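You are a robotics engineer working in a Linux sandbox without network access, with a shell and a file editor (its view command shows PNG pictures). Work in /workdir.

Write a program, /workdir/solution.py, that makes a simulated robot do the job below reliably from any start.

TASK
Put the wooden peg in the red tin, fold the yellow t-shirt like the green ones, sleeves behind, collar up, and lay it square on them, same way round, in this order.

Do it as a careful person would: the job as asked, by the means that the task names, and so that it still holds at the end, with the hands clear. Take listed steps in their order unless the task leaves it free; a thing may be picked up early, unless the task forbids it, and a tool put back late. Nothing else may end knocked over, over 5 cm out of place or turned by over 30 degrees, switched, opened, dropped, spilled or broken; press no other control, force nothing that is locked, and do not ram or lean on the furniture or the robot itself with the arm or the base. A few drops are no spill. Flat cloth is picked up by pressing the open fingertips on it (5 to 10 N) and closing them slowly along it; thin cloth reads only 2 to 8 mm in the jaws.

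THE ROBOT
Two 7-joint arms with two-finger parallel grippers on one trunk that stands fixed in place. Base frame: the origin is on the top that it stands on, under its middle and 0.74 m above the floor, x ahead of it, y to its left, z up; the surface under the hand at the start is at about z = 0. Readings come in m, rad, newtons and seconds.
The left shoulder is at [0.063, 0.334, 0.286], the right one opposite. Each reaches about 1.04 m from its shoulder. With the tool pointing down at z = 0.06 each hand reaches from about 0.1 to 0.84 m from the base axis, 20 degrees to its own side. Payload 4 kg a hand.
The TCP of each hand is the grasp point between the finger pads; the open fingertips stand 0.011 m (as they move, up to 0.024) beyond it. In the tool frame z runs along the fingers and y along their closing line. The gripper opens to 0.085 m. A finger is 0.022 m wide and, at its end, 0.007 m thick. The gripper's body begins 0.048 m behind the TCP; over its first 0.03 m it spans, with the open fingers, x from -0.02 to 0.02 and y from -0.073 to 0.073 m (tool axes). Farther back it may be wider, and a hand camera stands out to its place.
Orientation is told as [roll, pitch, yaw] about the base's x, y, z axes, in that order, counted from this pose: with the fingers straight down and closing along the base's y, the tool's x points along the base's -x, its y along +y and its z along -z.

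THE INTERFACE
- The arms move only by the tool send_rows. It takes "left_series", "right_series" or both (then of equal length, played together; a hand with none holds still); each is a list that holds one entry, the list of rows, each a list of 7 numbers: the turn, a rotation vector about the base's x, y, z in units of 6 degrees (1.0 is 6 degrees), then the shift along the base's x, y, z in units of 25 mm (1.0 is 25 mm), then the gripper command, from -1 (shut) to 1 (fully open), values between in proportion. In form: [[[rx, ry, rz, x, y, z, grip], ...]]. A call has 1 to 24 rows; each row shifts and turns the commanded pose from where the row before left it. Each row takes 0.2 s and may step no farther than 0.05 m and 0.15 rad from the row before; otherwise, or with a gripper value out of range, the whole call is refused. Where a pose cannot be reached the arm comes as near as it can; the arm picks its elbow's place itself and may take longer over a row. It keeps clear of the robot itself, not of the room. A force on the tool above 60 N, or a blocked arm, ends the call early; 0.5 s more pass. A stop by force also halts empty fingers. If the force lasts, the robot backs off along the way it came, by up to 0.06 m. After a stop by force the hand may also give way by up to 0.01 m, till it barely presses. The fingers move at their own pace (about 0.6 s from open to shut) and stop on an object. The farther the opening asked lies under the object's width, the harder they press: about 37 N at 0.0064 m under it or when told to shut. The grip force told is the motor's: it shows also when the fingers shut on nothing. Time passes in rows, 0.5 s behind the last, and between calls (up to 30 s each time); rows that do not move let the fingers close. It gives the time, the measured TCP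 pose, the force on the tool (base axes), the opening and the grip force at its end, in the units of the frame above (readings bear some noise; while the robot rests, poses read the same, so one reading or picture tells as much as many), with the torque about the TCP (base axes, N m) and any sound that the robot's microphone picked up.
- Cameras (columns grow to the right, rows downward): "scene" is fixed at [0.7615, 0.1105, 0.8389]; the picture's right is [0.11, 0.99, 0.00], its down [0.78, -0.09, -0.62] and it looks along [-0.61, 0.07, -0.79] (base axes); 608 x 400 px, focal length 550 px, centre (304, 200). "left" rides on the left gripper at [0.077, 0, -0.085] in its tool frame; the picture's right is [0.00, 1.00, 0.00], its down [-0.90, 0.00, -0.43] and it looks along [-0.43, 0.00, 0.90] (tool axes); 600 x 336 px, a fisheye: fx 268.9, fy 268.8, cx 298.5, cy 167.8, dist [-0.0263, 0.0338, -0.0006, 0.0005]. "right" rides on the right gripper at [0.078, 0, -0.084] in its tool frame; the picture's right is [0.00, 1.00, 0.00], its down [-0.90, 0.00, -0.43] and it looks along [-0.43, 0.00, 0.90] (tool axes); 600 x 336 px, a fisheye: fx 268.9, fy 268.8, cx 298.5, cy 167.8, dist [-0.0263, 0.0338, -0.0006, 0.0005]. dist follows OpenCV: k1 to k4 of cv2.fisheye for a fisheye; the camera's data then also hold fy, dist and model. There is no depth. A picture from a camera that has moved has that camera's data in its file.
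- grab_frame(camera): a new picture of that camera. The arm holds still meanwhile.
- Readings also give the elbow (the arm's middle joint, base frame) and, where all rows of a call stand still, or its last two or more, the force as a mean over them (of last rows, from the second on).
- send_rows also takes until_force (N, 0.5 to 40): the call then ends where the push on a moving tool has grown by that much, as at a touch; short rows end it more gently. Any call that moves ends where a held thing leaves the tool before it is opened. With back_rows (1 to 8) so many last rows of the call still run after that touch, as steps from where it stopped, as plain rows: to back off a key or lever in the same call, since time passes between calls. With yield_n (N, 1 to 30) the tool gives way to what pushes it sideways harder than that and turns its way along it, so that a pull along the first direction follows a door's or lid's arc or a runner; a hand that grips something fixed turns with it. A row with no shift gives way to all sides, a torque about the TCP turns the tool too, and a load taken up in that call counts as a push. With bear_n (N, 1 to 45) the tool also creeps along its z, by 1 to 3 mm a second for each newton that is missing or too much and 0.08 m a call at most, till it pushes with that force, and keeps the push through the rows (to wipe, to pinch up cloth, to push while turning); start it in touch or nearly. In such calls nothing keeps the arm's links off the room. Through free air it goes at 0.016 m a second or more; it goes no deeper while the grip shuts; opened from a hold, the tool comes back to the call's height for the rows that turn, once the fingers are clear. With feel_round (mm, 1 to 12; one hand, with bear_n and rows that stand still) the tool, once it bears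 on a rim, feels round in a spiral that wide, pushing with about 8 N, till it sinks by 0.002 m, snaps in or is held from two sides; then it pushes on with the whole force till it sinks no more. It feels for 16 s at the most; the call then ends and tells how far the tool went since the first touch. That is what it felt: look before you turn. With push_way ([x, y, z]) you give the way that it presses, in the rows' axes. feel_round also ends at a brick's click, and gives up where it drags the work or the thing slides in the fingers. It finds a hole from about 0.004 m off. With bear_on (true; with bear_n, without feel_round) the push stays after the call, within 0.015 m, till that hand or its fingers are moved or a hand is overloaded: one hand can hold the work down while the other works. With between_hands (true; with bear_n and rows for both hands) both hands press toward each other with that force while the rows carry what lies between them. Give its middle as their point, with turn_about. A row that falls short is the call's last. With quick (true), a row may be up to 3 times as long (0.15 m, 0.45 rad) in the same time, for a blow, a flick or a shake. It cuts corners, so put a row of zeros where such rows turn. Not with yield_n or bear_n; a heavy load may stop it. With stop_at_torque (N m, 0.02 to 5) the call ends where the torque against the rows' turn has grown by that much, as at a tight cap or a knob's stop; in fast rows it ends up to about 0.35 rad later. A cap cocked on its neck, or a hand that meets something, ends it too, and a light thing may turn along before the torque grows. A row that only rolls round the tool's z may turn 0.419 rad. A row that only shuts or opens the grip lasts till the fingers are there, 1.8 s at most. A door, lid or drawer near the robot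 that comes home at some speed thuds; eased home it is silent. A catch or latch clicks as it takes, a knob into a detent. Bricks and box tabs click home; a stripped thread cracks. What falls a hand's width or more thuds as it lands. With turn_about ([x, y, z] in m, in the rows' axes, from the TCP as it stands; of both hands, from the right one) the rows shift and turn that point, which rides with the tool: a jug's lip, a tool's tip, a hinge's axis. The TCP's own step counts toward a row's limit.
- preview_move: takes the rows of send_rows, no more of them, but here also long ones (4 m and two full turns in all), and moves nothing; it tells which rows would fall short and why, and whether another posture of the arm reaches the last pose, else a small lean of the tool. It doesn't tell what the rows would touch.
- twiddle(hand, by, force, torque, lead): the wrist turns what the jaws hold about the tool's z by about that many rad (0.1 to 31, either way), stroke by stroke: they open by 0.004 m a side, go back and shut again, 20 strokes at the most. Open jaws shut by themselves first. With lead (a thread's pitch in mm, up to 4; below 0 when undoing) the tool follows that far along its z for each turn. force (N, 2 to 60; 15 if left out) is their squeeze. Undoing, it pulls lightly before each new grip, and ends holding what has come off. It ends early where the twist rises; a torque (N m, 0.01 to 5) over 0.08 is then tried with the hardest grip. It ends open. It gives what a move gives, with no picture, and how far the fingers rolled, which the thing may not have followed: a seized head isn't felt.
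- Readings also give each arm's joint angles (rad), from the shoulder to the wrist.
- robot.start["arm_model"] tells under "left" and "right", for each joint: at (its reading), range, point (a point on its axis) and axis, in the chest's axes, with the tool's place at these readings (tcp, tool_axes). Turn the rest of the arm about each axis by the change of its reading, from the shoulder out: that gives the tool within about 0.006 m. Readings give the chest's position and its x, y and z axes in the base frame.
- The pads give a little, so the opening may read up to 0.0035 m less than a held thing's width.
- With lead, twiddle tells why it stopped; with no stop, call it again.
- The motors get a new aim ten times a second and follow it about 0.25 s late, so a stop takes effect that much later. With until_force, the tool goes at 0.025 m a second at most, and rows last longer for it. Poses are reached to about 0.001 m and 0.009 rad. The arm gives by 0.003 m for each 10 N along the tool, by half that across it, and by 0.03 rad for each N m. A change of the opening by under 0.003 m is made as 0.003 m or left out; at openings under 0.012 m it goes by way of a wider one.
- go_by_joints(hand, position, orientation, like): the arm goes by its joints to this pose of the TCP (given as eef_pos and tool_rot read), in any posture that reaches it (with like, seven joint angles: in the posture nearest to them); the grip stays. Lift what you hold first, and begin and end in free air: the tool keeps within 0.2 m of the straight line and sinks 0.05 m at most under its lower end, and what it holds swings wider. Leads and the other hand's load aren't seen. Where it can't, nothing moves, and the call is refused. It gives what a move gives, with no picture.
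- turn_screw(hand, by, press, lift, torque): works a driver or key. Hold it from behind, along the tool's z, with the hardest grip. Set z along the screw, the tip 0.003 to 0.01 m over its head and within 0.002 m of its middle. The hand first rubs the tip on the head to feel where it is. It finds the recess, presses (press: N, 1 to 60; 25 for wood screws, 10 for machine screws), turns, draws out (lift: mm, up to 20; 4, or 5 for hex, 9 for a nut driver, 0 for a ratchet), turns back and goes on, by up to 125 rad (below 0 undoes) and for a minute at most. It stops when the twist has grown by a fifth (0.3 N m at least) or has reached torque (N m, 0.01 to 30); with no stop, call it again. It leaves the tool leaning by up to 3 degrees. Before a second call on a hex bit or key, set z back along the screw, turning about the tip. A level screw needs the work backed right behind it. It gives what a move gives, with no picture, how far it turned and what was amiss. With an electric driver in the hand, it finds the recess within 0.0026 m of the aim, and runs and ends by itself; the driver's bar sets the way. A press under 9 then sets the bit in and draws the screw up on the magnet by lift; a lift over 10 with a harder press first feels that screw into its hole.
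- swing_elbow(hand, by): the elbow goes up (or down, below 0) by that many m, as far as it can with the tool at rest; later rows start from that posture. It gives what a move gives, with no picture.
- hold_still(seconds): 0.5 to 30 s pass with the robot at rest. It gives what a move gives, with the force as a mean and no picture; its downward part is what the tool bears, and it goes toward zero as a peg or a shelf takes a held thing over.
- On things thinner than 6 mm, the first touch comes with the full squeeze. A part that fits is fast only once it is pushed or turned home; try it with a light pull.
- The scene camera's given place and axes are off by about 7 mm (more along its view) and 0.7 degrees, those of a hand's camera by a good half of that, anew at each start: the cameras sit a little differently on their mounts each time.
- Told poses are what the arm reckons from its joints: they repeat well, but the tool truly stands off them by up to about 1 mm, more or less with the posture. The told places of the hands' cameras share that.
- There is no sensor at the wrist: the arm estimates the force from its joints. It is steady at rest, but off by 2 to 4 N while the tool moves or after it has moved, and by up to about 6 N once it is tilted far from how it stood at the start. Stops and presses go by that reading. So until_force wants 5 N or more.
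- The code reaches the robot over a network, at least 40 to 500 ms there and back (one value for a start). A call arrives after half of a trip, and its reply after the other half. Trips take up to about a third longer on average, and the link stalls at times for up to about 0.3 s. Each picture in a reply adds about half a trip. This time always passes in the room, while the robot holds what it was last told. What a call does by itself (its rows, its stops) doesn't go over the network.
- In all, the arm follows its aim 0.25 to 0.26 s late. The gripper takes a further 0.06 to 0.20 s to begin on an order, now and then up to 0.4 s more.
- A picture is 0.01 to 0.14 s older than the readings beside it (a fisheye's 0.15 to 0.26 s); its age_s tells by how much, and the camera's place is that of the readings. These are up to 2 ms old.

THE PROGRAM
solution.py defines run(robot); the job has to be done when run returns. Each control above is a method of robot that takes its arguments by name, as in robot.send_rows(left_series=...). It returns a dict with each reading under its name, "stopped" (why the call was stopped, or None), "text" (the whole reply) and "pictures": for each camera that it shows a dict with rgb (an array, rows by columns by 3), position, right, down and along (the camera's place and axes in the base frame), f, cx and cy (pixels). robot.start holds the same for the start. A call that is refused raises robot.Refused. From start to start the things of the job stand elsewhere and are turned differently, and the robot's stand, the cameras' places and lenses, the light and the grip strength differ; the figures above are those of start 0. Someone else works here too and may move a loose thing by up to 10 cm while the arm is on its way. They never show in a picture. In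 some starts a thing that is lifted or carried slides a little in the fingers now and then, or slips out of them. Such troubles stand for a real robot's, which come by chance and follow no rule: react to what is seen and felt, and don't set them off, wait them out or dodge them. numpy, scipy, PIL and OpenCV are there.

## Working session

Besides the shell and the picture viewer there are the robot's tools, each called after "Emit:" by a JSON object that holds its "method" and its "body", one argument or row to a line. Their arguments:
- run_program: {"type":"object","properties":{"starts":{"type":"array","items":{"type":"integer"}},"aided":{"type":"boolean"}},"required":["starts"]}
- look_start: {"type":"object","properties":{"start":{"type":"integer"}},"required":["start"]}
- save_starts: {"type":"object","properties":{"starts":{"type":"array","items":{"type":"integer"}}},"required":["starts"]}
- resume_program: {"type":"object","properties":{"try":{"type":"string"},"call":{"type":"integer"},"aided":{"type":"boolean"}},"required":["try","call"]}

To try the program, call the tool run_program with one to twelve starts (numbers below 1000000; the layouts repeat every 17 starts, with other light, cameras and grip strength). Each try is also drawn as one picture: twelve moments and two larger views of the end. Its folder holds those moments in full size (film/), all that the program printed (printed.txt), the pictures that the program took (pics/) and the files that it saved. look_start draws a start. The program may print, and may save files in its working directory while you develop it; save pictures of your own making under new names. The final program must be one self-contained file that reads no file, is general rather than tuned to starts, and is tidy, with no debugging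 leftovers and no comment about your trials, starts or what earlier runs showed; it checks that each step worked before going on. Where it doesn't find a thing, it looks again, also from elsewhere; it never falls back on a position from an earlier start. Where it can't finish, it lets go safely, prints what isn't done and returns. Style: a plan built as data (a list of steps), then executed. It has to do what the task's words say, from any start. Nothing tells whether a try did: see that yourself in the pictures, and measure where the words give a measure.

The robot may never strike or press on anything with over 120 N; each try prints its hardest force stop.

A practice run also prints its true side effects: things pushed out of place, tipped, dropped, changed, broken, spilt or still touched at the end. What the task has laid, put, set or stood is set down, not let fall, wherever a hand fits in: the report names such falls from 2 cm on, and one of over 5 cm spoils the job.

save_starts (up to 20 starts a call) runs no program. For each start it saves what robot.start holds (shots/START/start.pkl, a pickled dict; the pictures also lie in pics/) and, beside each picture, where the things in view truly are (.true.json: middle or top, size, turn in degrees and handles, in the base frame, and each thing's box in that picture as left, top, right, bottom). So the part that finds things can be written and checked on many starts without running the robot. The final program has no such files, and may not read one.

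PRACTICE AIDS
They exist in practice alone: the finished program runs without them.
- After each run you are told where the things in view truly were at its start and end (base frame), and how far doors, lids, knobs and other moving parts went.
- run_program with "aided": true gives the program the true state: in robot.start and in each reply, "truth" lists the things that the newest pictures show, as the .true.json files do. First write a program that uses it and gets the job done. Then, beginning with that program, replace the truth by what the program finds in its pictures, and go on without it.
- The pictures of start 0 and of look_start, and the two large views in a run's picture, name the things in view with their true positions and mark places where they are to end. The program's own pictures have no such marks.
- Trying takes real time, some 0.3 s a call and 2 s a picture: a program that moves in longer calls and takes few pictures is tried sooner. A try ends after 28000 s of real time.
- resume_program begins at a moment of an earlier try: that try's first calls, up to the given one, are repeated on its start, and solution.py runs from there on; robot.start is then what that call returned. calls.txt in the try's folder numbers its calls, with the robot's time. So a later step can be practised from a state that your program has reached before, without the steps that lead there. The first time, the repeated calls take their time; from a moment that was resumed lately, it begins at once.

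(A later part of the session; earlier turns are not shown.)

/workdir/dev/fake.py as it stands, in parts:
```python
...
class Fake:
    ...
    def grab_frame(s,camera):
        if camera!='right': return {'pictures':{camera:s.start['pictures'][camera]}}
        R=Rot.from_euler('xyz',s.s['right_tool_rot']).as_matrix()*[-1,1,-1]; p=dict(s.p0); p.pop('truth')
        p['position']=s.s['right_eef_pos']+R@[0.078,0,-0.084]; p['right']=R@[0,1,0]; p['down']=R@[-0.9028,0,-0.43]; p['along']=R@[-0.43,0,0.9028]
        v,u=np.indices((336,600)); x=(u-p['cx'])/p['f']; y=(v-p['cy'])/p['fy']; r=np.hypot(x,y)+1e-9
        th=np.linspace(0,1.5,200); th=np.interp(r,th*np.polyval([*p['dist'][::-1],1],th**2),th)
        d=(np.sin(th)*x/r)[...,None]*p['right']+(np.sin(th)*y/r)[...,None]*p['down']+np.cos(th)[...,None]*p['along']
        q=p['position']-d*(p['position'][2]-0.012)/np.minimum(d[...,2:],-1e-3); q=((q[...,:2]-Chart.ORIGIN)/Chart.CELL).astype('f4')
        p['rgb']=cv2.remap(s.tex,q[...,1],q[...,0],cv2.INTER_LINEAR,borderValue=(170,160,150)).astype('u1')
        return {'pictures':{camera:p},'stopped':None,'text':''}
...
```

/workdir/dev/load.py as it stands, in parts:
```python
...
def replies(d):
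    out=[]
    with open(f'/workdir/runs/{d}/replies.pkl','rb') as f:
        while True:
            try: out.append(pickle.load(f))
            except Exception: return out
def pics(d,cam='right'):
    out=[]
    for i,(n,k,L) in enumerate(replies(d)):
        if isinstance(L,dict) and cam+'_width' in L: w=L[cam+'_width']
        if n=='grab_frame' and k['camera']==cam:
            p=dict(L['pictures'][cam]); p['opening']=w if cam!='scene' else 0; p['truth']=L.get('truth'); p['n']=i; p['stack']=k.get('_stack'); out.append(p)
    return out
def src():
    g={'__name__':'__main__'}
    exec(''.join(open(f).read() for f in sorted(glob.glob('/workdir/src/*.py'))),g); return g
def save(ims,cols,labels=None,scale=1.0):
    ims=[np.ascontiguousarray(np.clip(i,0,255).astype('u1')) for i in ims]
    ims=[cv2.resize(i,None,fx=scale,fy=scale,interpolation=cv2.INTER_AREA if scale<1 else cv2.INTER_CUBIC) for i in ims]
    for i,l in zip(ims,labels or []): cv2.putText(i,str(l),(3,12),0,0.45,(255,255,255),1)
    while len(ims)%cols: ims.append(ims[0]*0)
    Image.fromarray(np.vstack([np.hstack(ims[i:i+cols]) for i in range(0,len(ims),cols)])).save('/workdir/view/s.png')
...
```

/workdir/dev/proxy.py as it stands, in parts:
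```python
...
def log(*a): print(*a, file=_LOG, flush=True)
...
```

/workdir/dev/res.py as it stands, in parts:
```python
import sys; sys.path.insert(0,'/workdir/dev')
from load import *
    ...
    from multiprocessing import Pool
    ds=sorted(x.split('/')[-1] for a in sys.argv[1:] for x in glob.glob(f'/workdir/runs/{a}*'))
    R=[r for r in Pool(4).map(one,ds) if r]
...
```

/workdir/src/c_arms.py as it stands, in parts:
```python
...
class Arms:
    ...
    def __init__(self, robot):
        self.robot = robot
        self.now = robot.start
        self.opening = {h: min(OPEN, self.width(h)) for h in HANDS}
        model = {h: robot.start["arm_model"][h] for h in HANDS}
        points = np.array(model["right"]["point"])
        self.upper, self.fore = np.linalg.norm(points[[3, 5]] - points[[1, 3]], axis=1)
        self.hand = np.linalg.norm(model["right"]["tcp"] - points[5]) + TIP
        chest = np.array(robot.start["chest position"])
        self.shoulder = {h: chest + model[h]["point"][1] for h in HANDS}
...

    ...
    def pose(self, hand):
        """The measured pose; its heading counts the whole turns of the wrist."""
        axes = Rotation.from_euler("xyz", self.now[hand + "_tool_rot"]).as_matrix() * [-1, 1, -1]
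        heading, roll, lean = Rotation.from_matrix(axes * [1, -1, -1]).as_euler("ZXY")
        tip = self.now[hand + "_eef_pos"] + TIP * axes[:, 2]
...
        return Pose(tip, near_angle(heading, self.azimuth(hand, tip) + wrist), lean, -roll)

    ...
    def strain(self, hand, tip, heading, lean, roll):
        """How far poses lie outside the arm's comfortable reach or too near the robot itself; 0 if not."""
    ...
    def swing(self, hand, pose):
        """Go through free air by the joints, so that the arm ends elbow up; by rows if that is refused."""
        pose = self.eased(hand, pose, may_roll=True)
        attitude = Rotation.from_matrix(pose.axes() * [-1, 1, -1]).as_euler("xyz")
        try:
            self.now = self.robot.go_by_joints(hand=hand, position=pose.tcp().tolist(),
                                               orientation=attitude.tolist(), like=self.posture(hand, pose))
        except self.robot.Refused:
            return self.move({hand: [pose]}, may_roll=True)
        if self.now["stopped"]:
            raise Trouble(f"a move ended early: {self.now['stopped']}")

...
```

View /workdir/view/s.png

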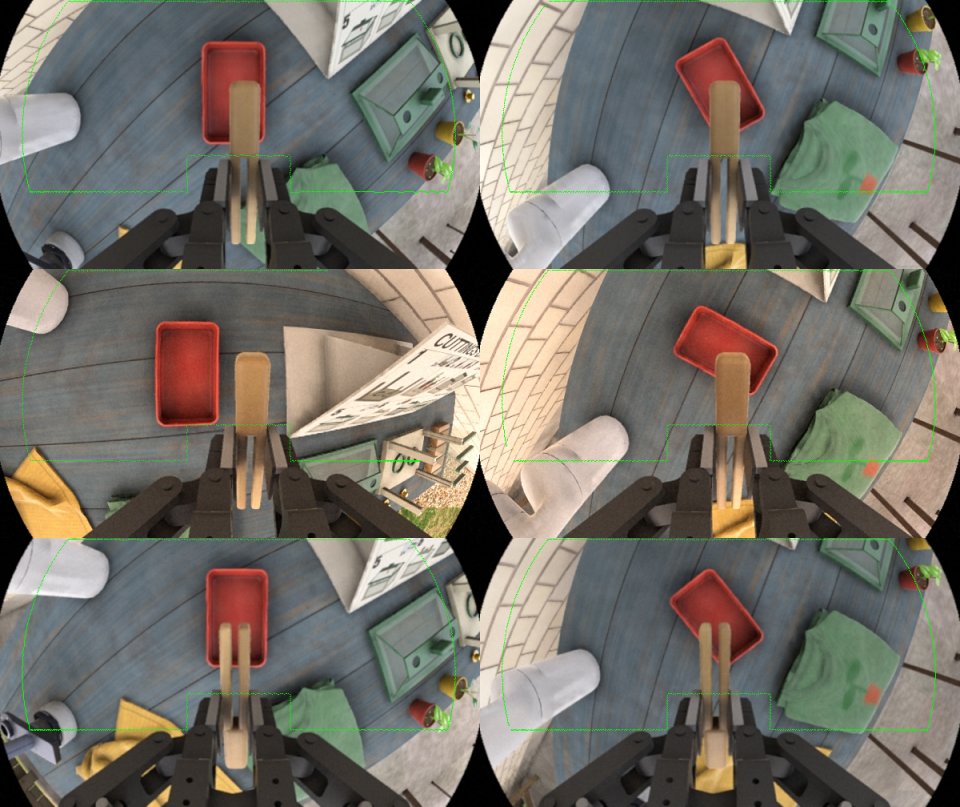

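```bash
cd /workdir; python3 - <<'E'
import sys; sys.path.insert(0,'dev')
from load import *
a=Image.open('runs/009_start66/film.png'); print(a.size)
ims=[]
for s in (63,66,67,74):
    a=np.array(Image.open(f'runs/009_start{s}/film.png').convert('RGB')); H=a.shape[0]
    ims.append(a[int(H*0.58):])
save(ims[:2],1,scale=1100/ims[0].shape[1])
E
```

```text
(1280, 1000)
```

View /workdir/view/s.png

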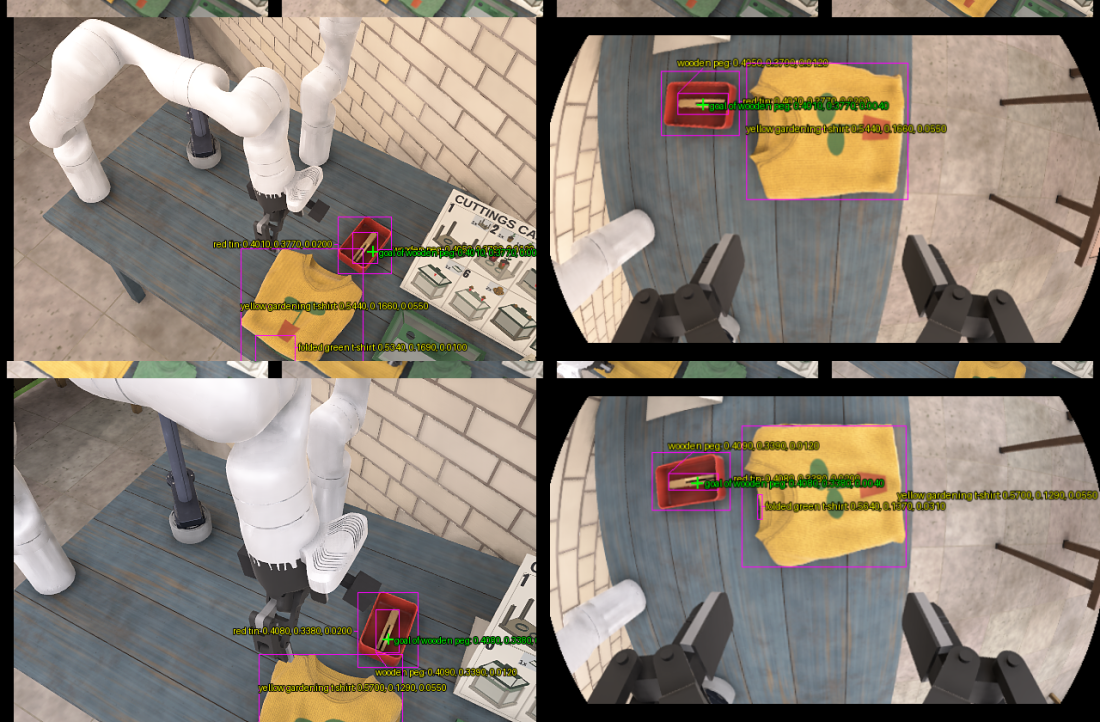

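```bash
cd /workdir; python3 - <<'E'
import sys; sys.path.insert(0,'dev')
from load import *
for s in (60,61,63,64,66,67,70,74,75):
    T=pics(f'009_start{s}')[-1]['truth']
    if s==63: print([t for t in T if 'shirt' in t['name']])
    print(s,[(t['name'][:6],t.get('size'),t.get('turn',t.get('turned'))) for t in T if 'shirt' in t['name']])
E
```

```text
60 [('yellow', None, None), ('folded', [0.215, 0.244, 0.021], None), ('folded', [0.215, 0.244, 0.021], None)]
61 [('yellow', None, None), ('folded', [0.215, 0.244, 0.021], None), ('folded', [0.215, 0.244, 0.021], None)]
[{'name': 'yellow gardening t-shirt', 'centre': [0.544, 0.166, 0.055], 'corners': [[0.69, 0.163, 0.063], [0.543, 0.32, 0.057], [0.393, 0.152, 0.06], [0.559, 0.02, 0.057]], 'top_z': 0.077, 'own_corners': [[0.419, 0.202, 0.046], [0.512, 0.287, 0.058], [0.489, 0.194, 0.061], [0.503, 0.207, 0.047]], 'lies_open': 0.29, 'neck': [0.464, 0.256, 0.045]}, {'name': 'folded green t-shirt', 'centre': [0.534, 0.173, 0.031], 'size': [0.215, 0.244, 0.021], 'yaw': 45.0, 'tilt': 0, 'foot_top_z': [0.021, 0.041]}, {'name': 'folded green t-shirt', 'centre': [0.534, 0.169, 0.01], 'size': [0.215, 0.244, 0.021], 'yaw': 43.0, 'tilt': 0, 'foot_top_z': [-0.002, 0.022]}]
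63 [('yellow', None, None), ('folded', [0.215, 0.244, 0.021], None), ('folded', [0.215, 0.244, 0.021], None)]
64 [('yellow', None, None), ('folded', [0.215, 0.244, 0.021], None), ('folded', [0.215, 0.244, 0.021], None)]
66 [('yellow', None, None), ('folded', [0.215, 0.244, 0.021], None), ('folded', [0.215, 0.244, 0.021], None)]
67 [('yellow', None, None), ('folded', [0.215, 0.244, 0.021], None), ('folded', [0.215, 0.244, 0.021], None)]
70 [('yellow', None, None), ('folded', [0.215, 0.244, 0.021], None), ('folded', [0.215, 0.244, 0.021], None)]
74 [('yellow', None, None), ('folded', [0.215, 0.244, 0.021], None), ('folded', [0.215, 0.244, 0.021], None)]
75 [('yellow', None, None), ('folded', [0.215, 0.244, 0.021], None), ('folded', [0.215, 0.244, 0.021], None)]
```

```bash
cd /workdir; cat > dev/tr.py <<'E'
import sys; sys.path.insert(0,'/workdir/dev')
from load import *
def tr(d):
    P=pics(d); Y=[t for t in P[-1]['truth'] or [] if 'yellow' in t['name']]
    Gs=[t for p in P for t in p['truth'] or [] if 'folded' in t['name'] and t['centre'][2]>0.02]
    if not Y or not Gs or Y[0]['centre'][2]<0.04: return ''
    y,g=Y[0],Gs[-1]; a=np.radians(g['yaw']); u=np.array([np.cos(a),np.sin(a)]); v=np.array([u[1],-u[0]])
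    f=lambda p:(np.round([(np.array(p[:2])-g['centre'][:2])@v,(np.array(p[:2])-g['centre'][:2])@u],3)*1000).astype(int).tolist()
    C=sorted(map(f,y['corners']),key=lambda c:(c[0]>0,c[1]))
    return f"{d[4:]} corners {C} top {y['top_z']} mid {f(y['centre'])} neck {f(y['neck'])} hem {[f(c) for c in y['own_corners'][:2]]} slv {[f(c) for c in y['own_corners'][2:]]} open {y['lies_open']}".replace(', ',',')
if __name__=='__main__':
    for d in sorted(x.split('/')[-1] for a in sys.argv[1:] for x in glob.glob(f'/workdir/runs/{a}*')):
        t=tr(d)
        if t: print(t)
E
python3 dev/tr.py 009 008_start47 007_start37
```

```text
start37 corners [[-97,-104],[-77,140],[122,-96],[129,95]] top 0.078 mid [14,9] neck [-107,7] hem [[-81,-36],[-59,83]] slv [[-78,32],[-26,21]] open 0.3
start47 corners [[-76,-119],[-99,94],[130,-98],[137,95]] top 0.078 mid [25,-3] neck [-101,-8] hem [[-85,-79],[-85,55]] slv [[-18,-37],[-19,17]] open 0.29
start60 corners [[-104,-113],[-89,104],[115,-97],[121,86]] top 0.08 mid [7,-5] neck [-106,0] hem [[-113,-83],[-92,64]] slv [[-52,-19],[-47,7]] open 0.28
start61 corners [[-87,-106],[-93,122],[118,-95],[121,100]] top 0.08 mid [13,7] neck [-103,26] hem [[-91,-92],[-96,70]] slv [[-44,-25],[-33,11]] open 0.29
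start63 corners [[-85,-115],[-98,110],[126,-91],[117,103]] top 0.077 mid [12,2] neck [-108,9] hem [[-102,-61],[-96,65]] slv [[-47,-17],[-46,2]] open 0.29
start64 corners [[-101,-77],[-85,134],[108,-86],[122,94]] top 0.087 mid [13,8] neck [-103,27] hem [[-67,-48],[-102,85]] slv [[-45,-8],[-35,1]] open 0.27
start66 corners [[-90,-116],[-95,101],[117,-100],[118,95]] top 0.086 mid [10,-2] neck [-107,-5] hem [[-108,-62],[-109,85]] slv [[-45,-26],[-39,13]] open 0.28
start67 corners [[-92,-99],[-95,99],[116,-88],[122,86]] top 0.082 mid [14,-1] neck [-103,-5] hem [[-91,-56],[-89,67]] slv [[-36,-29],[-26,36]] open 0.26
start70 corners [[-88,-114],[-87,137],[116,-81],[108,84]] top 0.077 mid [1,12] neck [-117,1] hem [[-106,-86],[-76,78]] slv [[-91,44],[-51,19]] open 0.29
start74 corners [[-97,-103],[-99,113],[118,-93],[115,100]] top 0.078 mid [9,4] neck [-105,10] hem [[-101,-66],[-94,98]] slv [[-45,-17],[-41,13]] open 0.28
start75 corners [[-86,-116],[-85,113],[128,-87],[122,98]] top 0.078 mid [15,0] neck [-104,11] hem [[-90,-65],[-82,41]] slv [[-45,-21],[-33,-2]] open 0.29
```

```bash
cd /workdir; python3 - <<'E'
import sys; sys.path.insert(0,'dev')
from load import *
ims=[]
for s in (60,63,66,67,74,75):
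    a=np.array(Image.open(sorted(glob.glob(f'runs/009_start{s}/film/*'))[-1]).convert('RGB')).astype(int)
    m=((a[...,0]-a[...,2]>70)&(a[...,1]-a[...,2]>45)).astype('u1'); n,l,st,c=cv2.connectedComponentsWithStats(m); k=1+st[1:,4].argmax(); x,y=c[k].astype(int)
    a=np.pad(a,((120,120),(120,120),(0,0))); ims.append(a[y+30:y+210,x+10:x+230])
print(a.shape)
save(ims,3,scale=1.7)
E
grep -n "lay_on_pile" runs/009_start66/log.txt | head -3 | cut -c1-150; grep -n "fold_second" runs/009_start66/log.txt | tail -3 | cut -c1-100; sed -n '108,118p' runs/009_start66/calls.txt | cut -c1-150
```

```text
(640, 880, 3)
136:124 reach_for<lay_on_pile t=284.5 real=676  | l [0.272, -0.098, 0.15] w=0.0397 g=0.0 Fz=0.8 j=[1.1, 0.4, -0.1, 1.9, 0.2, 0.6, -0.5] | r [0.408, -0
138:126 pinch<lay_on_pile t=286.4 real=682  | l [0.294, -0.122, 0.035] w=0.0397 g=0.0 Fz=-0.4 j=[1.1, 0.7, 0.0, 1.9, 0.3, 0.3, -0.6] | r [0.385, -0.21
139:127 jaws<pinch<lay_on_pile t=288.6 real=700  | l [0.294, -0.121, 0.028] w=0.0399 g=1.4 Fz=7.5 j=[1.1, 0.7, 0.0, 1.9, 0.3, 0.3, -0.6] | r [0.386, -
119:110 jaws<let_go<fold_second_side t=241.7 real=622  | l [0.442, 0.044, 0.039] w=0.0296 g=0.1 Fz=-
120:111 back_off<let_go<fold_second_side t=243.4 real=632  | l [0.442, 0.043, 0.209] w=0.0296 g=0.1 
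123:114 jaws<let_go<fold_second_side t=251.0 real=639  | r [0.162, -0.22, 0.203] w=0.0853 g=0.2 Fz=-
108 235.7 s send_rows
109 240.4 s send_rows
110 241.7 s send_rows
111 243.4 s send_rows
112 244.7 s send_rows
113 249.6 s go_by_joints
114 251.0 s send_rows
115 252.3 s send_rows
116 256.0 s go_by_joints
117 256.4 s grab_frame
118 263.4 s go_by_joints
```

View /workdir/view/s.png

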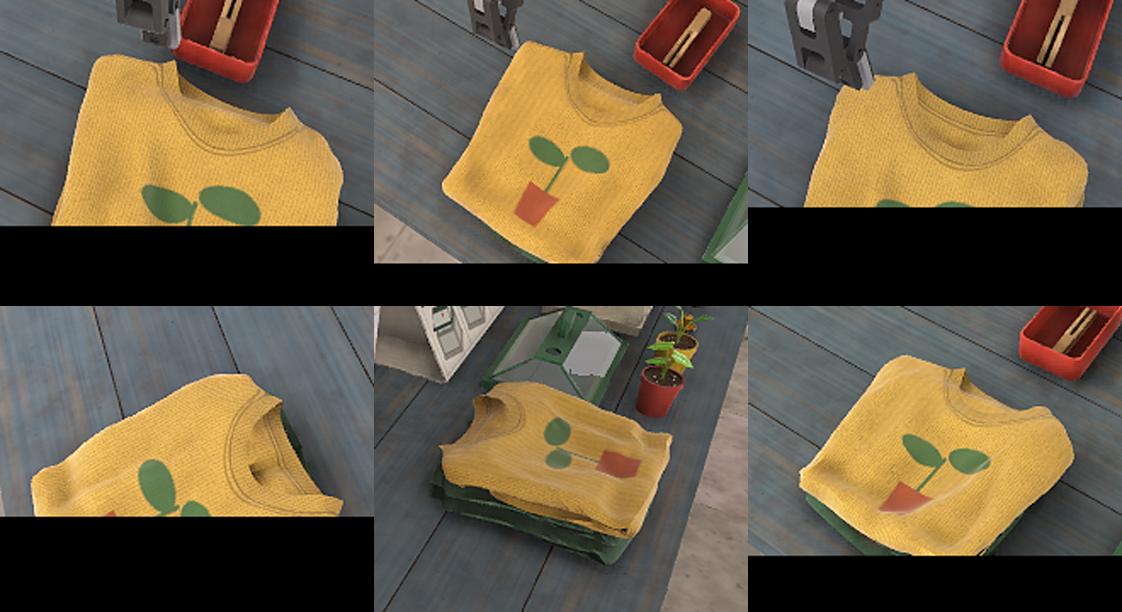

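```bash
cd /workdir; for s in 60 61 63 64 74 75 66 67 70; do python3 - $s <<'E'
import sys,re
import numpy as np
s=sys.argv[1]; L=open(f'/workdir/runs/009_start{s}/log.txt').read().replace('np.float64','')
a=re.findall(r'>> second .*\)\) (\S+) \(\((.*?)\), \((.*?)\)\) (.*)',L)[-1]; b=re.findall(r'>> strip .*\)\) (\S+) (\S+) \(\((.*?)\), \((.*?)\)\) (.*)',L)[-1]
f=lambda x:(np.array(eval(x))*1000).astype(int)
print(s,re.search(r"SLACK': ([\d.]+)",L).group(1),'len',f(a[0]),'seam',f(a[2]),'R1',f(a[3])[:,0],'| strip',f(b[0]),f(b[1]),'collar off',f(b[3]),'W',f(b[4]).sum(1))
E
done; grep -h "pinch" runs/009_start6[067]/log.txt | cut -c1-220 | sed 's/ j=\[[^]]*\]//g; s/real=[0-9]*//' | head -30
```

```text
60 0.002 len 481 seam 195 R1 [98 85 80 78 72] | strip 481 191 collar off 4 W [191 186 189 197 192]
61 0.002 len 480 seam 179 R1 [101  95  93  96  95] | strip 489 199 collar off 8 W [200 194 196 206 208]
63 0.002 len 484 seam 172 R1 [ 97  96  97 101 101] | strip 487 196 collar off 3 W [196 192 195 200 201]
64 0.002 len 485 seam 181 R1 [99 91 91 91 91] | strip 493 193 collar off 1 W [203 191 192 194 196]
74 0.002 len 484 seam 182 R1 [99 92 88 92 94] | strip 491 201 collar off 3 W [206 196 195 206 210]
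75 0.002 len 482 seam 178 R1 [103 102 100  98  94] | strip 491 201 collar off 9 W [208 204 200 203 200]
66 0.009 len 474 seam 182 R1 [97 89 88 91 87] | strip 487 194 collar off 2 W [209 192 193 197 198]
67 0.009 len 478 seam 195 R1 [97 83 72 72 72] | strip 484 187 collar off 5 W [191 183 186 194 199]
70 0.009 len 471 seam 190 R1 [93 81 74 77 76] | strip 482 181 collar off -3 W [185 175 177 189 201]
62 pinch<fold_first_side t=157.8   | l [0.385, -0.019, 0.036] w=0.0395 g=0.1 Fz=0.5 | r [0.12, -0.227, 0.032] w=0.0407 g=0.1 Fz=-0.1
63 jaws<pinch<fold_first_side t=160.4   | l [0.385, -0.019, 0.025] w=0.0403 g=1.6 Fz=7.6 | r [0.12, -0.227, 0.026] w=0.0407 g=0.8 Fz=7.7 j=[0.5, 0.7, -0.3, 2.4, 0.0, 0.5, -
64 jaws<pinch<fold_first_side t=167.9   | l [0.386, -0.02, 0.027] w=0.0061 g=9.1 Fz=7.0 | r [0.12, -0.227, 0.028] w=0.0068 g=3.3 Fz=6.7 j=[0.5, 0.7, -0.3, 2.4, 0.0, 0.5, -0
65 pinch<fold_first_side t=169.8   | l [0.384, -0.018, 0.045] w=0.0049 g=20.6 Fz=-2.1 | r [0.122, -0.227, 0.043] w=0.0046 g=20.6 Fz=-1.0 j=[0.5, 0.7, -0.3, 2.4, 0.0, 0.6, -
82 pinch<fold_second_side t=218.3   | l [0.438, 0.107, 0.036] w=0.0399 g=0.0 Fz=-0.9 | r [0.142, -0.172, 0.035] w=0.0403 g=0.0 Fz=1.0 j=[0.8, 0.6, -0.2, 2.4, 0.0, 0.4, -0.3
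83 jaws<pinch<fold_second_side t=220.8   | l [0.439, 0.106, 0.025] w=0.0403 g=1.4 Fz=7.2 | r [0.143, -0.172, 0.028] w=0.0403 g=0.1 Fz=1.0 j=[0.8, 0.6, -0.2, 2.4, 0.0, 0.4, 
84 jaws<pinch<fold_second_side t=228.4   | l [0.44, 0.105, 0.027] w=0.0072 g=4.1 Fz=6.8 | r [0.143, -0.172, 0.028] w=0.0034 g=21.5 Fz=7.1 j=[0.9, 0.6, -0.1, 2.5, 0.0, 0.4, 
85 pinch<fold_second_side t=230.2   | l [0.438, 0.108, 0.045] w=0.0034 g=20.6 Fz=-2.2 | r [0.142, -0.172, 0.046] w=0.0034 g=21.0 Fz=0.8 j=[0.8, 0.5, -0.2, 2.4, 0.0, 0.4, -0
103 pinch<lay_on_pile t=286.1   | l [0.282, -0.062, 0.035] w=0.0407 g=0.0 Fz=-0.2 | r [0.372, -0.158, 0.035] w=0.0403 g=0.0 Fz=0.7
104 jaws<pinch<lay_on_pile t=288.7   | l [0.283, -0.062, 0.028] w=0.0407 g=0.7 Fz=7.5 | r [0.373, -0.158, 0.028] w=0.0403 g=0.3 Fz=5.7 j=[0.2, 0.7, -0.2, 2.1, -0.2, 0.5, -0.
105 jaws<pinch<lay_on_pile t=296.1   | l [0.283, -0.063, 0.03] w=0.0061 g=10.7 Fz=6.9 | r [0.374, -0.158, 0.03] w=0.0068 g=13.2 Fz=8.7 j=[0.2, 0.7, -0.2, 2.1, -0.2, 0.5, -0.
106 pinch<lay_on_pile t=297.9   | l [0.281, -0.06, 0.044] w=0.0049 g=20.9 Fz=-1.7 | r [0.371, -0.158, 0.046] w=0.0065 g=13.3 Fz=-0.5
85 pinch<fold_first_side t=179.5   | l [0.419, -0.069, 0.037] w=0.0403 g=0.0 Fz=-0.6 | r [0.121, -0.222, 0.032] w=0.0403 g=0.0 Fz=-0.8 j=[0.3, 0.7, -0.3, 2.4, 0.0, 0.5, -0.
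86 jaws<pinch<fold_first_side t=181.7   | l [0.419, -0.069, 0.024] w=0.0403 g=0.8 Fz=6.2 | r [0.122, -0.221, 0.026] w=0.0403 g=0.3 Fz=6.2 j=[0.3, 0.8, -0.3, 2.4, 0.0, 0.5, 
87 jaws<pinch<fold_first_side t=184.8   | l [0.42, -0.07, 0.026] w=0.0044 g=32.0 Fz=5.9 | r [0.121, -0.221, 0.028] w=0.0044 g=32.1 Fz=6.6 j=[0.3, 0.8, -0.3, 2.4, 0.0, 0.5, 
88 pinch<fold_first_side t=185.9   | l [0.417, -0.067, 0.045] w=0.0044 g=31.5 Fz=-3.1 | r [0.122, -0.222, 0.042] w=0.0044 g=31.6 Fz=-1.5 j=[0.3, 0.7, -0.3, 2.4, 0.0, 0.5, -
105 pinch<fold_second_side t=229.5   | l [0.442, 0.044, 0.035] w=0.0399 g=0.0 Fz=-0.6 | r [0.153, -0.229, 0.034] w=0.0403 g=0.0 Fz=-0.9 j=[0.8, 0.6, -0.0, 2.5, 0.0, 0.5, -0
106 jaws<pinch<fold_second_side t=231.7   | l [0.442, 0.044, 0.024] w=0.0403 g=0.8 Fz=7.7 | r [0.153, -0.229, 0.027] w=0.0407 g=0.4 Fz=7.1 j=[0.8, 0.6, -0.0, 2.5, 0.0, 0.5,
107 jaws<pinch<fold_second_side t=234.6   | l [0.444, 0.043, 0.026] w=0.004 g=31.3 Fz=8.2 | r [0.153, -0.23, 0.028] w=0.004 g=32.1 Fz=6.0 j=[0.8, 0.6, -0.0, 2.5, 0.0, 0.5, 
108 pinch<fold_second_side t=235.7   | l [0.44, 0.045, 0.045] w=0.0036 g=31.8 Fz=0.4 | r [0.154, -0.229, 0.045] w=0.004 g=32.2 Fz=-1.8 j=[0.7, 0.6, -0.0, 2.5, 0.0, 0.5, -0.
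126 pinch<lay_on_pile t=286.4   | l [0.294, -0.122, 0.035] w=0.0397 g=0.0 Fz=-0.4 | r [0.385, -0.216, 0.034] w=0.0403 g=0.0 Fz=-0.4
127 jaws<pinch<lay_on_pile t=288.6   | l [0.294, -0.121, 0.028] w=0.0399 g=1.4 Fz=7.5 | r [0.386, -0.216, 0.028] w=0.0407 g=1.3 Fz=6.1 j=[0.0, 0.7, -0.2, 2.1, -0.2, 0.5, -0.
128 jaws<pinch<lay_on_pile t=291.3   | l [0.296, -0.122, 0.03] w=0.0067 g=19.6 Fz=7.2 | r [0.385, -0.217, 0.03] w=0.0071 g=23.0 Fz=8.3 j=[0.0, 0.7, -0.2, 2.1, -0.2, 0.6, -0.
129 pinch<lay_on_pile t=292.3   | l [0.294, -0.119, 0.045] w=0.0063 g=18.2 Fz=-1.6 | r [0.385, -0.216, 0.046] w=0.0067 g=20.5 Fz=-1.9 j=[0.0, 0.6, -0.2, 2.1, -0.2, 0.6, -0.
66 pinch<fold_first_side t=149.8   | l [0.426, -0.042, 0.036] w=0.0404 g=0.0 Fz=-0.2 | r [0.183, -0.277, 0.034] w=0.0404 g=0.1 Fz=1.8
67 jaws<pinch<fold_first_side t=152.1   | l [0.427, -0.043, 0.024] w=0.0408 g=1.2 Fz=6.7 | r [0.182, -0.277, 0.027] w=0.0408 g=0.2 Fz=5.5 j=[0.5, 0.6, 0.0, 2.5, 0.1, 0.5, 0
68 jaws<pinch<fold_first_side t=154.5   | l [0.428, -0.044, 0.026] w=0.0048 g=15.7 Fz=8.3 | r [0.182, -0.277, 0.028] w=0.0044 g=23.8 Fz=5.3 j=[0.5, 0.6, 0.0, 2.5, 0.1, 0.5,
69 pinch<fold_first_side t=155.7   | l [0.425, -0.042, 0.044] w=0.0048 g=15.5 Fz=-0.2 | r [0.182, -0.278, 0.046] w=0.0044 g=23.3 Fz=-1.0 j=[0.5, 0.6, -0.0, 2.5, 0.1, 0.5, 0
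87 pinch<fold_second_side t=200.5   | l [0.432, 0.032, 0.035] w=0.0404 g=0.1 Fz=-1.5 | r [0.144, -0.245, 0.033] w=0.0396 g=0.0 Fz=1.7 j=[0.7, 0.7, -0.0, 2.5, 0.0, 0.5, -0.0
88 jaws<pinch<fold_second_side t=203.3   | l [0.433, 0.031, 0.025] w=0.04 g=0.4 Fz=7.3 | r [0.144, -0.245, 0.027] w=0.04 g=0.3 Fz=5.0 j=[0.7, 0.7, -0.0, 2.5, 0.0, 0.5, -0.0
```

```bash
cd /workdir; python3 - <<'E'
import sys; sys.path.insert(0,'dev')
from load import *
G=src()
from scipy.spatial.transform import Rotation as R
for s in (62,71):
    Rp=replies(f'009_start{s}')
    class Rb: start=Rp[0][2]
    A=G['Arms'](Rb)
    for n,k,L in Rp:
        if isinstance(L,str):
            A.now={'right_tool_rot':k['orientation'],'right_eef_pos':np.array(k['position']),'right_joint angles':k['like']}; p=A.pose('right')
            print(s,np.round(k['like'],2),p,A.strain('right',p.tip,p.heading,p.lean,p.roll))
E
grep -h GBJ runs/009*/log.txt | python3 -c "
import sys,re,numpy as np
D=[]
for l in sys.stdin:
    a,b=[np.array(eval(x)) for x in re.findall(r'(?:like|got) (\[.*?\])',l)]; D.append(abs(a-b))
D=np.array(D); print(len(D),D.max(0),np.percentile(D,95,axis=0))"
```

```text
62 [1.17 0.91 0.   0.49 0.   1.74 0.5 ] Pose(tip=array([0.381604  , 0.38896043, 0.3       ]), heading=np.float64(1.6704650219083783), lean=np.float64(-0.3839724354387526), roll=np.float64(0.26179938779914913)) 0.0
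71 [ 1.33  0.96  0.    0.53  0.    1.65 -1.67] Pose(tip=array([0.26564833, 0.48335508, 0.27199823]), heading=np.float64(-0.34119023014008754), lean=np.float64(0.05235987755982968), roll=np.float64(-0.5759586531581289)) 0.0
417 [0.5 0.1 0.6 0.1 0.6 0.6 0.4] [0.2 0.  0.3 0.1 0.3 0.5 0.1]
```

```bash
cd /workdir && ls -la . src dev && wc -l src/*.py && cat src/a_head.py src/b_geom.py src/c_arms.py
```

```text
.:
total 88
drwxr-xr-x  9 agent agent  4096 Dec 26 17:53 .
drwxr-xr-x 22 root  root   4096 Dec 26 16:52 ..
drwxr-xr-x  2 agent agent  4096 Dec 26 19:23 dev
drwxr-xr-x  2 agent agent  4096 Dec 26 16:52 pics
drwxr-xr-x 58 agent agent  4096 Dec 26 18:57 runs
drwxr-xr-x 19 agent agent  4096 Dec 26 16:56 shots
-rw-r--r--  1 agent agent 52972 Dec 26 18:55 solution.py
drwxr-xr-x  2 agent agent  4096 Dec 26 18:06 src
drwxr-xr-x  3 agent agent  4096 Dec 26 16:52 start0
drwxr-xr-x  2 agent agent  4096 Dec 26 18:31 view

dev:
total 92
drwxr-xr-x 2 agent agent 4096 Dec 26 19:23 .
drwxr-xr-x 9 agent agent 4096 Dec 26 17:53 ..
-rw-r--r-- 1 agent agent  119 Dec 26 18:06 build.sh
-rw-r--r-- 1 agent agent 1311 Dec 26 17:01 e1.py
-rw-r--r-- 1 agent agent 2180 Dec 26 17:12 e2.py
-rw-r--r-- 1 agent agent 4902 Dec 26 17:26 e3.py
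-rw-r--r-- 1 agent agent 4635 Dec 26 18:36 fake.py
-rw-r--r-- 1 agent agent 1343 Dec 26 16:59 geo.py
-rw-r--r-- 1 agent agent  809 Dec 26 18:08 keys.py
-rw-r--r-- 1 agent agent 7067 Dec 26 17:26 lib0.py
-rw-r--r-- 1 agent agent 1830 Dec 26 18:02 load.py
-rw-r--r-- 1 agent agent 2400 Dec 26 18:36 proxy.py
-rw-r--r-- 1 agent agent 1484 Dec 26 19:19 res.py
-rw-r--r-- 1 agent agent  792 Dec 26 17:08 sheet.py
-rw-r--r-- 1 agent agent 1064 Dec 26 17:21 top.py
-rw-r--r-- 1 agent agent  989 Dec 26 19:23 tr.py
-rw-r--r-- 1 agent agent 1261 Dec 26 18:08 v1.py
-rw-r--r-- 1 agent agent  395 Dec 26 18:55 v2.py
-rw-r--r-- 1 agent agent  433 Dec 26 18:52 why.py
-rw-r--r-- 1 agent agent  752 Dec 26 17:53 x1.py

src:
total 68
drwxr-xr-x 2 agent agent  4096 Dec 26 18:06 .
drwxr-xr-x 9 agent agent  4096 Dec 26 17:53 ..
-rw-r--r-- 1 agent agent  1065 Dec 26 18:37 a_head.py
-rw-r--r-- 1 agent agent  1841 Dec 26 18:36 b_geom.py
-rw-r--r-- 1 agent agent 10674 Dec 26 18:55 c_arms.py
-rw-r--r-- 1 agent agent  7524 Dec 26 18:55 d_eye.py
-rw-r--r-- 1 agent agent  7949 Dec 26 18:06 e_find.py
-rw-r--r-- 1 agent agent 21124 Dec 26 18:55 f_job.py
   28 src/a_head.py
   69 src/b_geom.py
  199 src/c_arms.py
  156 src/d_eye.py
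  178 src/e_find.py
  450 src/f_job.py
 1080 total
"""Put the peg in the tin, then fold the yellow t-shirt and lay it on the green ones.

The shirt stays face up throughout.  Each side is folded behind by lifting the shirt
along the fold line and laying it down over the hanging side; the strip is then lifted
across its middle and laid on the pile, so that its lower half comes to lie behind.
"""
from dataclasses import dataclass, replace
from itertools import product

import cv2
import numpy as np
from scipy.ndimage import map_coordinates
from scipy.optimize import least_squares
from scipy.spatial.transform import Rotation

UP = np.array([0.0, 0.0, 1.0])
HANDS = ("left", "right")
OPEN = 0.085                # widest opening of the jaws
TIP = 0.024                 # the shut fingertips stand this far beyond the TCP
POST = np.array([-0.03, 0.0, 0.0])     # the robot's post between its arms
TRAVEL_Z = 0.30             # height of the fingertips on long ways
LOW_Z = 0.12                # below this they move in straight lines only


class Trouble(Exception):
    """A step did not do what it should."""


# ---------------------------------------------------------------- geometry

def unit(v):
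    return np.asarray(v, float) / np.linalg.norm(v)


def at(p, z=0.0):
    """The point over p at height z."""
    return np.array([p[0], p[1], z], float)


def compass(angle):
    return np.array([np.cos(angle), np.sin(angle), 0.0])


def bearing(v):
    return float(np.arctan2(v[1], v[0]))


def left_of(v):
    return np.cross(UP, v)


def near_angle(angle, other=0.0, period=2 * np.pi):
    """The angle, moved by whole periods as near to the other as it comes."""
    return other + (angle - other + period / 2) % period - period / 2


def corner(a, b, opposite):
    """The angle between the sides a and b of a triangle."""
    return np.arccos(np.clip((a ** 2 + b ** 2 - opposite ** 2) / (2 * a * b), -1, 1))


@dataclass(frozen=True)
class Pose:
    """Place of the shut fingertips and attitude of a hand that points down.

    heading: the way to the hand's camera side; the jaws close across it.
    lean: tilt of the wrist toward the camera side.  roll: tilt to the left of that.
    """
    tip: np.ndarray
    heading: float
    lean: float = 0.0
    roll: float = 0.0

    def axes(self):
        turn = Rotation.from_euler("ZXY", [self.heading, -self.roll, self.lean])
        return turn.as_matrix() * [1, -1, -1]

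    def tcp(self):
        return self.tip - TIP * self.axes()[:, 2]

    def shifted(self, by):
        return replace(self, tip=self.tip + by)

    def above(self, z):
        return replace(self, tip=at(self.tip, max(z, self.tip[2])))

    def drawn_back(self, by):
        return self.shifted(-by * self.axes()[:, 2])

    def numbers(self):
        return np.array([*self.tip, self.heading, self.lean, self.roll])

    @staticmethod
    def of(numbers):
        return Pose(np.array(numbers[:3]), *numbers[3:])


# ---------------------------------------------------------------- moving

def apart(poses):
    """The hands' poses, the right one moved off if the two would stand close together."""
    if len(poses) < 2:
        return poses
    away = at(poses["right"].tip - poses["left"].tip)
    return {**poses, "right": poses["right"].shifted(unit(away) * max(0.0, 0.27 - np.linalg.norm(away)))}


class Arms:
    """Both arms: turns paths of poses into rows, and checks that they were followed."""

    REACH = (0.265, 0.715)      # comfortable distances from shoulder to wrist
    WRIST_BEND = 1.9
    LEANS, ROLLS = (g.ravel() for g in np.meshgrid(np.radians(np.arange(-50, 50.1, 1.0)),
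                                                   np.radians(np.arange(-36, 36.1, 1.0))))

    def __init__(self, robot):
        self.robot = robot
        self.now = robot.start
        self.opening = {h: min(OPEN, self.width(h)) for h in HANDS}
        model = {h: robot.start["arm_model"][h] for h in HANDS}
        points = np.array(model["right"]["point"])
        self.upper, self.fore = np.linalg.norm(points[[3, 5]] - points[[1, 3]], axis=1)
        self.hand = np.linalg.norm(model["right"]["tcp"] - points[5]) + TIP
        chest = np.array(robot.start["chest position"])
        self.shoulder = {h: chest + model[h]["point"][1] for h in HANDS}
        self.sense = {h: np.sign(model[h]["axis"][6][2]) for h in HANDS}

    def width(self, hand):
        return self.now[hand + "_width"]

    def azimuth(self, hand, point):
        return bearing(point - self.shoulder[hand])

    def pose(self, hand):
        """The measured pose; its heading counts the whole turns of the wrist."""
        axes = Rotation.from_euler("xyz", self.now[hand + "_tool_rot"]).as_matrix() * [-1, 1, -1]
        heading, roll, lean = Rotation.from_matrix(axes * [1, -1, -1]).as_euler("ZXY")
        tip = self.now[hand + "_eef_pos"] + TIP * axes[:, 2]
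        wrist = self.sense[hand] * self.now[hand + "_joint angles"][6]
        return Pose(tip, near_angle(heading, self.azimuth(hand, tip) + wrist), lean, -roll)

    def unwound(self, hand, pose):
        """The pose with the heading that keeps the wrist inside its range."""
        return replace(pose, heading=near_angle(pose.heading, self.azimuth(hand, pose.tip)))

    def strain(self, hand, tip, heading, lean, roll):
        """How far poses lie outside the arm's comfortable reach or too near the robot itself; 0 if not."""
        ahead = compass(heading)
        back = (np.multiply.outer(np.sin(lean), ahead)
                + np.multiply.outer(np.cos(lean) * np.sin(roll), left_of(ahead))
                + np.multiply.outer(np.cos(lean) * np.cos(roll), UP))
        wrist = tip + self.hand * back - self.shoulder[hand]
        span, plan = np.linalg.norm(wrist, axis=-1), np.linalg.norm(wrist[..., :2], axis=-1)
        slope = np.arcsin(wrist[..., 2] / span) - corner(self.fore, span, self.upper)
        outward = (wrist * back)[..., :2].sum(-1) / plan
        bend = np.arccos(np.clip(-np.cos(slope) * outward - np.sin(slope) * back[..., 2], -1, 1))

        other, post = (at(p - self.shoulder[hand]) for p in (self.shoulder[HANDS[hand == "left"]], POST))
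        palm = wrist - (self.hand - 0.12) * back
        camera, beside_post = palm + 0.07 * ahead, wrist * np.clip(wrist @ post / plan ** 2, 0, 1)[..., None]
        crowding = [room - np.linalg.norm((part - thing)[..., :2], axis=-1) for part, thing, room in
                    ((wrist, other, 0.16), (palm, other, 0.135), (camera, other, 0.105),
                     (palm, 0, 0.14), (camera, 0, 0.105), (beside_post, post, 0.11))]
        return np.maximum.reduce([0 * span, self.REACH[0] - span, span - self.REACH[1],
                                  0.3 * (bend - self.WRIST_BEND), *crowding])

    def posture(self, hand, pose):
        """The joint angles with which the arm holds about this pose, elbow up."""
        wrist = pose.drawn_back(self.hand).tip - self.shoulder[hand]
        span, azimuth, sense = np.linalg.norm(wrist), bearing(wrist), self.sense[hand]
        shoulder = np.arccos(wrist[2] / span) - corner(self.upper, span, self.fore)
        elbow = np.pi - corner(self.upper, self.fore, span)
        angles = [sense * azimuth, shoulder, 0, elbow, 0, min(np.pi - shoulder - elbow, self.WRIST_BEND),
                  sense * (pose.heading - azimuth)]
        return np.clip(angles, -3.0, 3.0).tolist()

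    def eased(self, hand, pose, may_roll=False):
        """The pose, tilted no more than is needed to bring it within reach."""
        if not self.strain(hand, pose.tip, pose.heading, pose.lean, pose.roll):
            return pose
        rolls = self.ROLLS if may_roll else np.full_like(self.ROLLS, pose.roll)
        cost = (np.hypot(self.LEANS - pose.lean, rolls - pose.roll)
                + 50 * self.strain(hand, pose.tip, pose.heading, self.LEANS, rolls))
        best = np.argmin(cost)
        return replace(pose, lean=self.LEANS[best], roll=rolls[best])

    def grip_command(self, hand):
        return float(np.clip(2 * self.opening[hand] / OPEN - 1, -1, 1))

    def row(self, hand, a, b):
        turn = Rotation.from_matrix(b.axes() @ a.axes().T).as_rotvec() / np.radians(6)
        return [*turn.tolist(), *((b.tcp() - a.tcp()) / 0.025).tolist(), self.grip_command(hand)]

    def steps(self, paths, shift, turn):
        """The hands' paths, from where they stand, cut into steps that they take together."""
        out = {h: [self.pose(h)] for h in paths}
        for goals in zip(*paths.values()):
            legs = {h: (out[h][-1].numbers(), goal.numbers()) for h, goal in zip(paths, goals)}
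            for a, b in legs.values():
                b[3] = near_angle(b[3], a[3])
            count = max(max(np.linalg.norm((b - a)[:3]) / shift, np.linalg.norm((b - a)[3:]) / turn)
                        for a, b in legs.values())
            for h, (a, b) in legs.items():
                out[h] += [Pose.of(n) for n in np.linspace(a, b, int(count) + 2)[1:]]
        return out

    def send(self, rows, **options):
        try:
            self.now = self.robot.send_rows(**{h + "_series": [r] for h, r in rows.items()}, **options)
        except self.robot.Refused as refusal:
            raise Trouble(f"a move was refused: {refusal}")
        return self.now["stopped"]

    def glide(self, paths, speed=0.2, may_roll=False, **options):
        """Follow equally long lists of poses.  Returns why the move was stopped, or None."""
        paths = {h: [self.eased(h, p, may_roll) for p in path] for h, path in paths.items()}
        steps = self.steps(paths, 0.2 * speed, 0.12)
        count = len(next(iter(steps.values()))) - 1
        for part in np.array_split(np.arange(1, count + 1), -(-count // 24)):
            rows = {}
            for h, poses in steps.items():
                way = [poses[part[0] - 1]] + [poses[i] for i in part]
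                rows[h] = [self.row(h, a, b) for a, b in zip(way, way[1:])]
            stopped = self.send(rows, **options)
            if stopped:
                return stopped
            for h, poses in steps.items():
                if np.linalg.norm(self.pose(h).tip - poses[part[-1]].tip) > 0.015:
                    return f"the {h} hand fell short"
        return None

    def move(self, paths, speed=0.2, may_roll=False):
        stopped = self.glide(paths, speed, may_roll)
        if stopped:
            raise Trouble(f"a move ended early: {stopped}")

    def swing(self, hand, pose):
        """Go through free air by the joints, so that the arm ends elbow up; by rows if that is refused."""
        pose = self.eased(hand, pose, may_roll=True)
        attitude = Rotation.from_matrix(pose.axes() * [-1, 1, -1]).as_euler("xyz")
        try:
            self.now = self.robot.go_by_joints(hand=hand, position=pose.tcp().tolist(),
                                               orientation=attitude.tolist(), like=self.posture(hand, pose))
        except self.robot.Refused:
            return self.move({hand: [pose]}, may_roll=True)
        if self.now["stopped"]:
            raise Trouble(f"a move ended early: {self.now['stopped']}")

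    def travel(self, hand, goal):
        """Go to the goal: directly if it is near, else up, across and down."""
        here = self.pose(hand)
        far = np.linalg.norm(at(goal.tip - here.tip)) > 0.13 or abs(goal.heading - here.heading) > 0.5
        if far and here.tip[2] < TRAVEL_Z - 0.08:
            self.glide({hand: [here.above(TRAVEL_Z)]}, 0.22, may_roll=True)
        if far and goal.tip[2] < TRAVEL_Z - 0.08:
            self.swing(hand, goal.above(TRAVEL_Z))
        if far or min(here.tip[2], goal.tip[2]) > LOW_Z:
            self.swing(hand, goal.above(LOW_Z))
        if np.linalg.norm(self.pose(hand).tip - goal.tip) > 0.004:
            self.move({hand: [goal]}, may_roll=True)

    def feasible(self, paths, may_roll=False):
        """Whether the arms can follow these paths from where they stand."""
        paths = {h: [self.pose(h)] + [self.eased(h, p, may_roll) for p in path]
                 for h, path in paths.items()}
        rows = {h + "_series": [[self.row(h, a, b) for a, b in zip(path, path[1:])]]
                for h, path in paths.items()}
        try:
            reply = self.robot.preview_move(**rows)
        except self.robot.Refused:
            return False
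        return "every row is in reach" in reply["text"]

    def jaws(self, hands, opening, rows=1, **options):
        """Open or shut the jaws evenly over so many rows, the hands standing still."""
        series = {}
        for h in hands:
            before = self.grip_command(h)
            self.opening[h] = opening
            series[h] = [[0.0] * 6 + [float(g)]
                         for g in np.linspace(before, self.grip_command(h), rows + 1)[1:]]
        return self.send(series, **options)

    def back_off(self, hands, rise):
        """Draw the fingers out along their own direction, then go up and apart."""
        out = {h: self.pose(h).drawn_back(0.03) for h in hands}
        clear = apart({h: pose.shifted(rise * UP) for h, pose in out.items()}) if rise > 0.1 else {h: pose.shifted(rise * UP) for h, pose in out.items()}
        self.move({h: [out[h], out[h].shifted(min(rise, 0.04) * UP), clear[h]] for h in hands}, may_roll=True)

    def park(self, hand):
        """Hold an arm up high on its own side, clear of the other one."""
        outward = 0.7 * np.sign(self.shoulder[hand][1])
        rest = Pose(at(self.shoulder[hand], 0.62) + 0.47 * compass(outward), outward, -0.6)
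        if np.linalg.norm(self.pose(hand).tip - rest.tip) > 0.02:
            self.travel(hand, rest)
```

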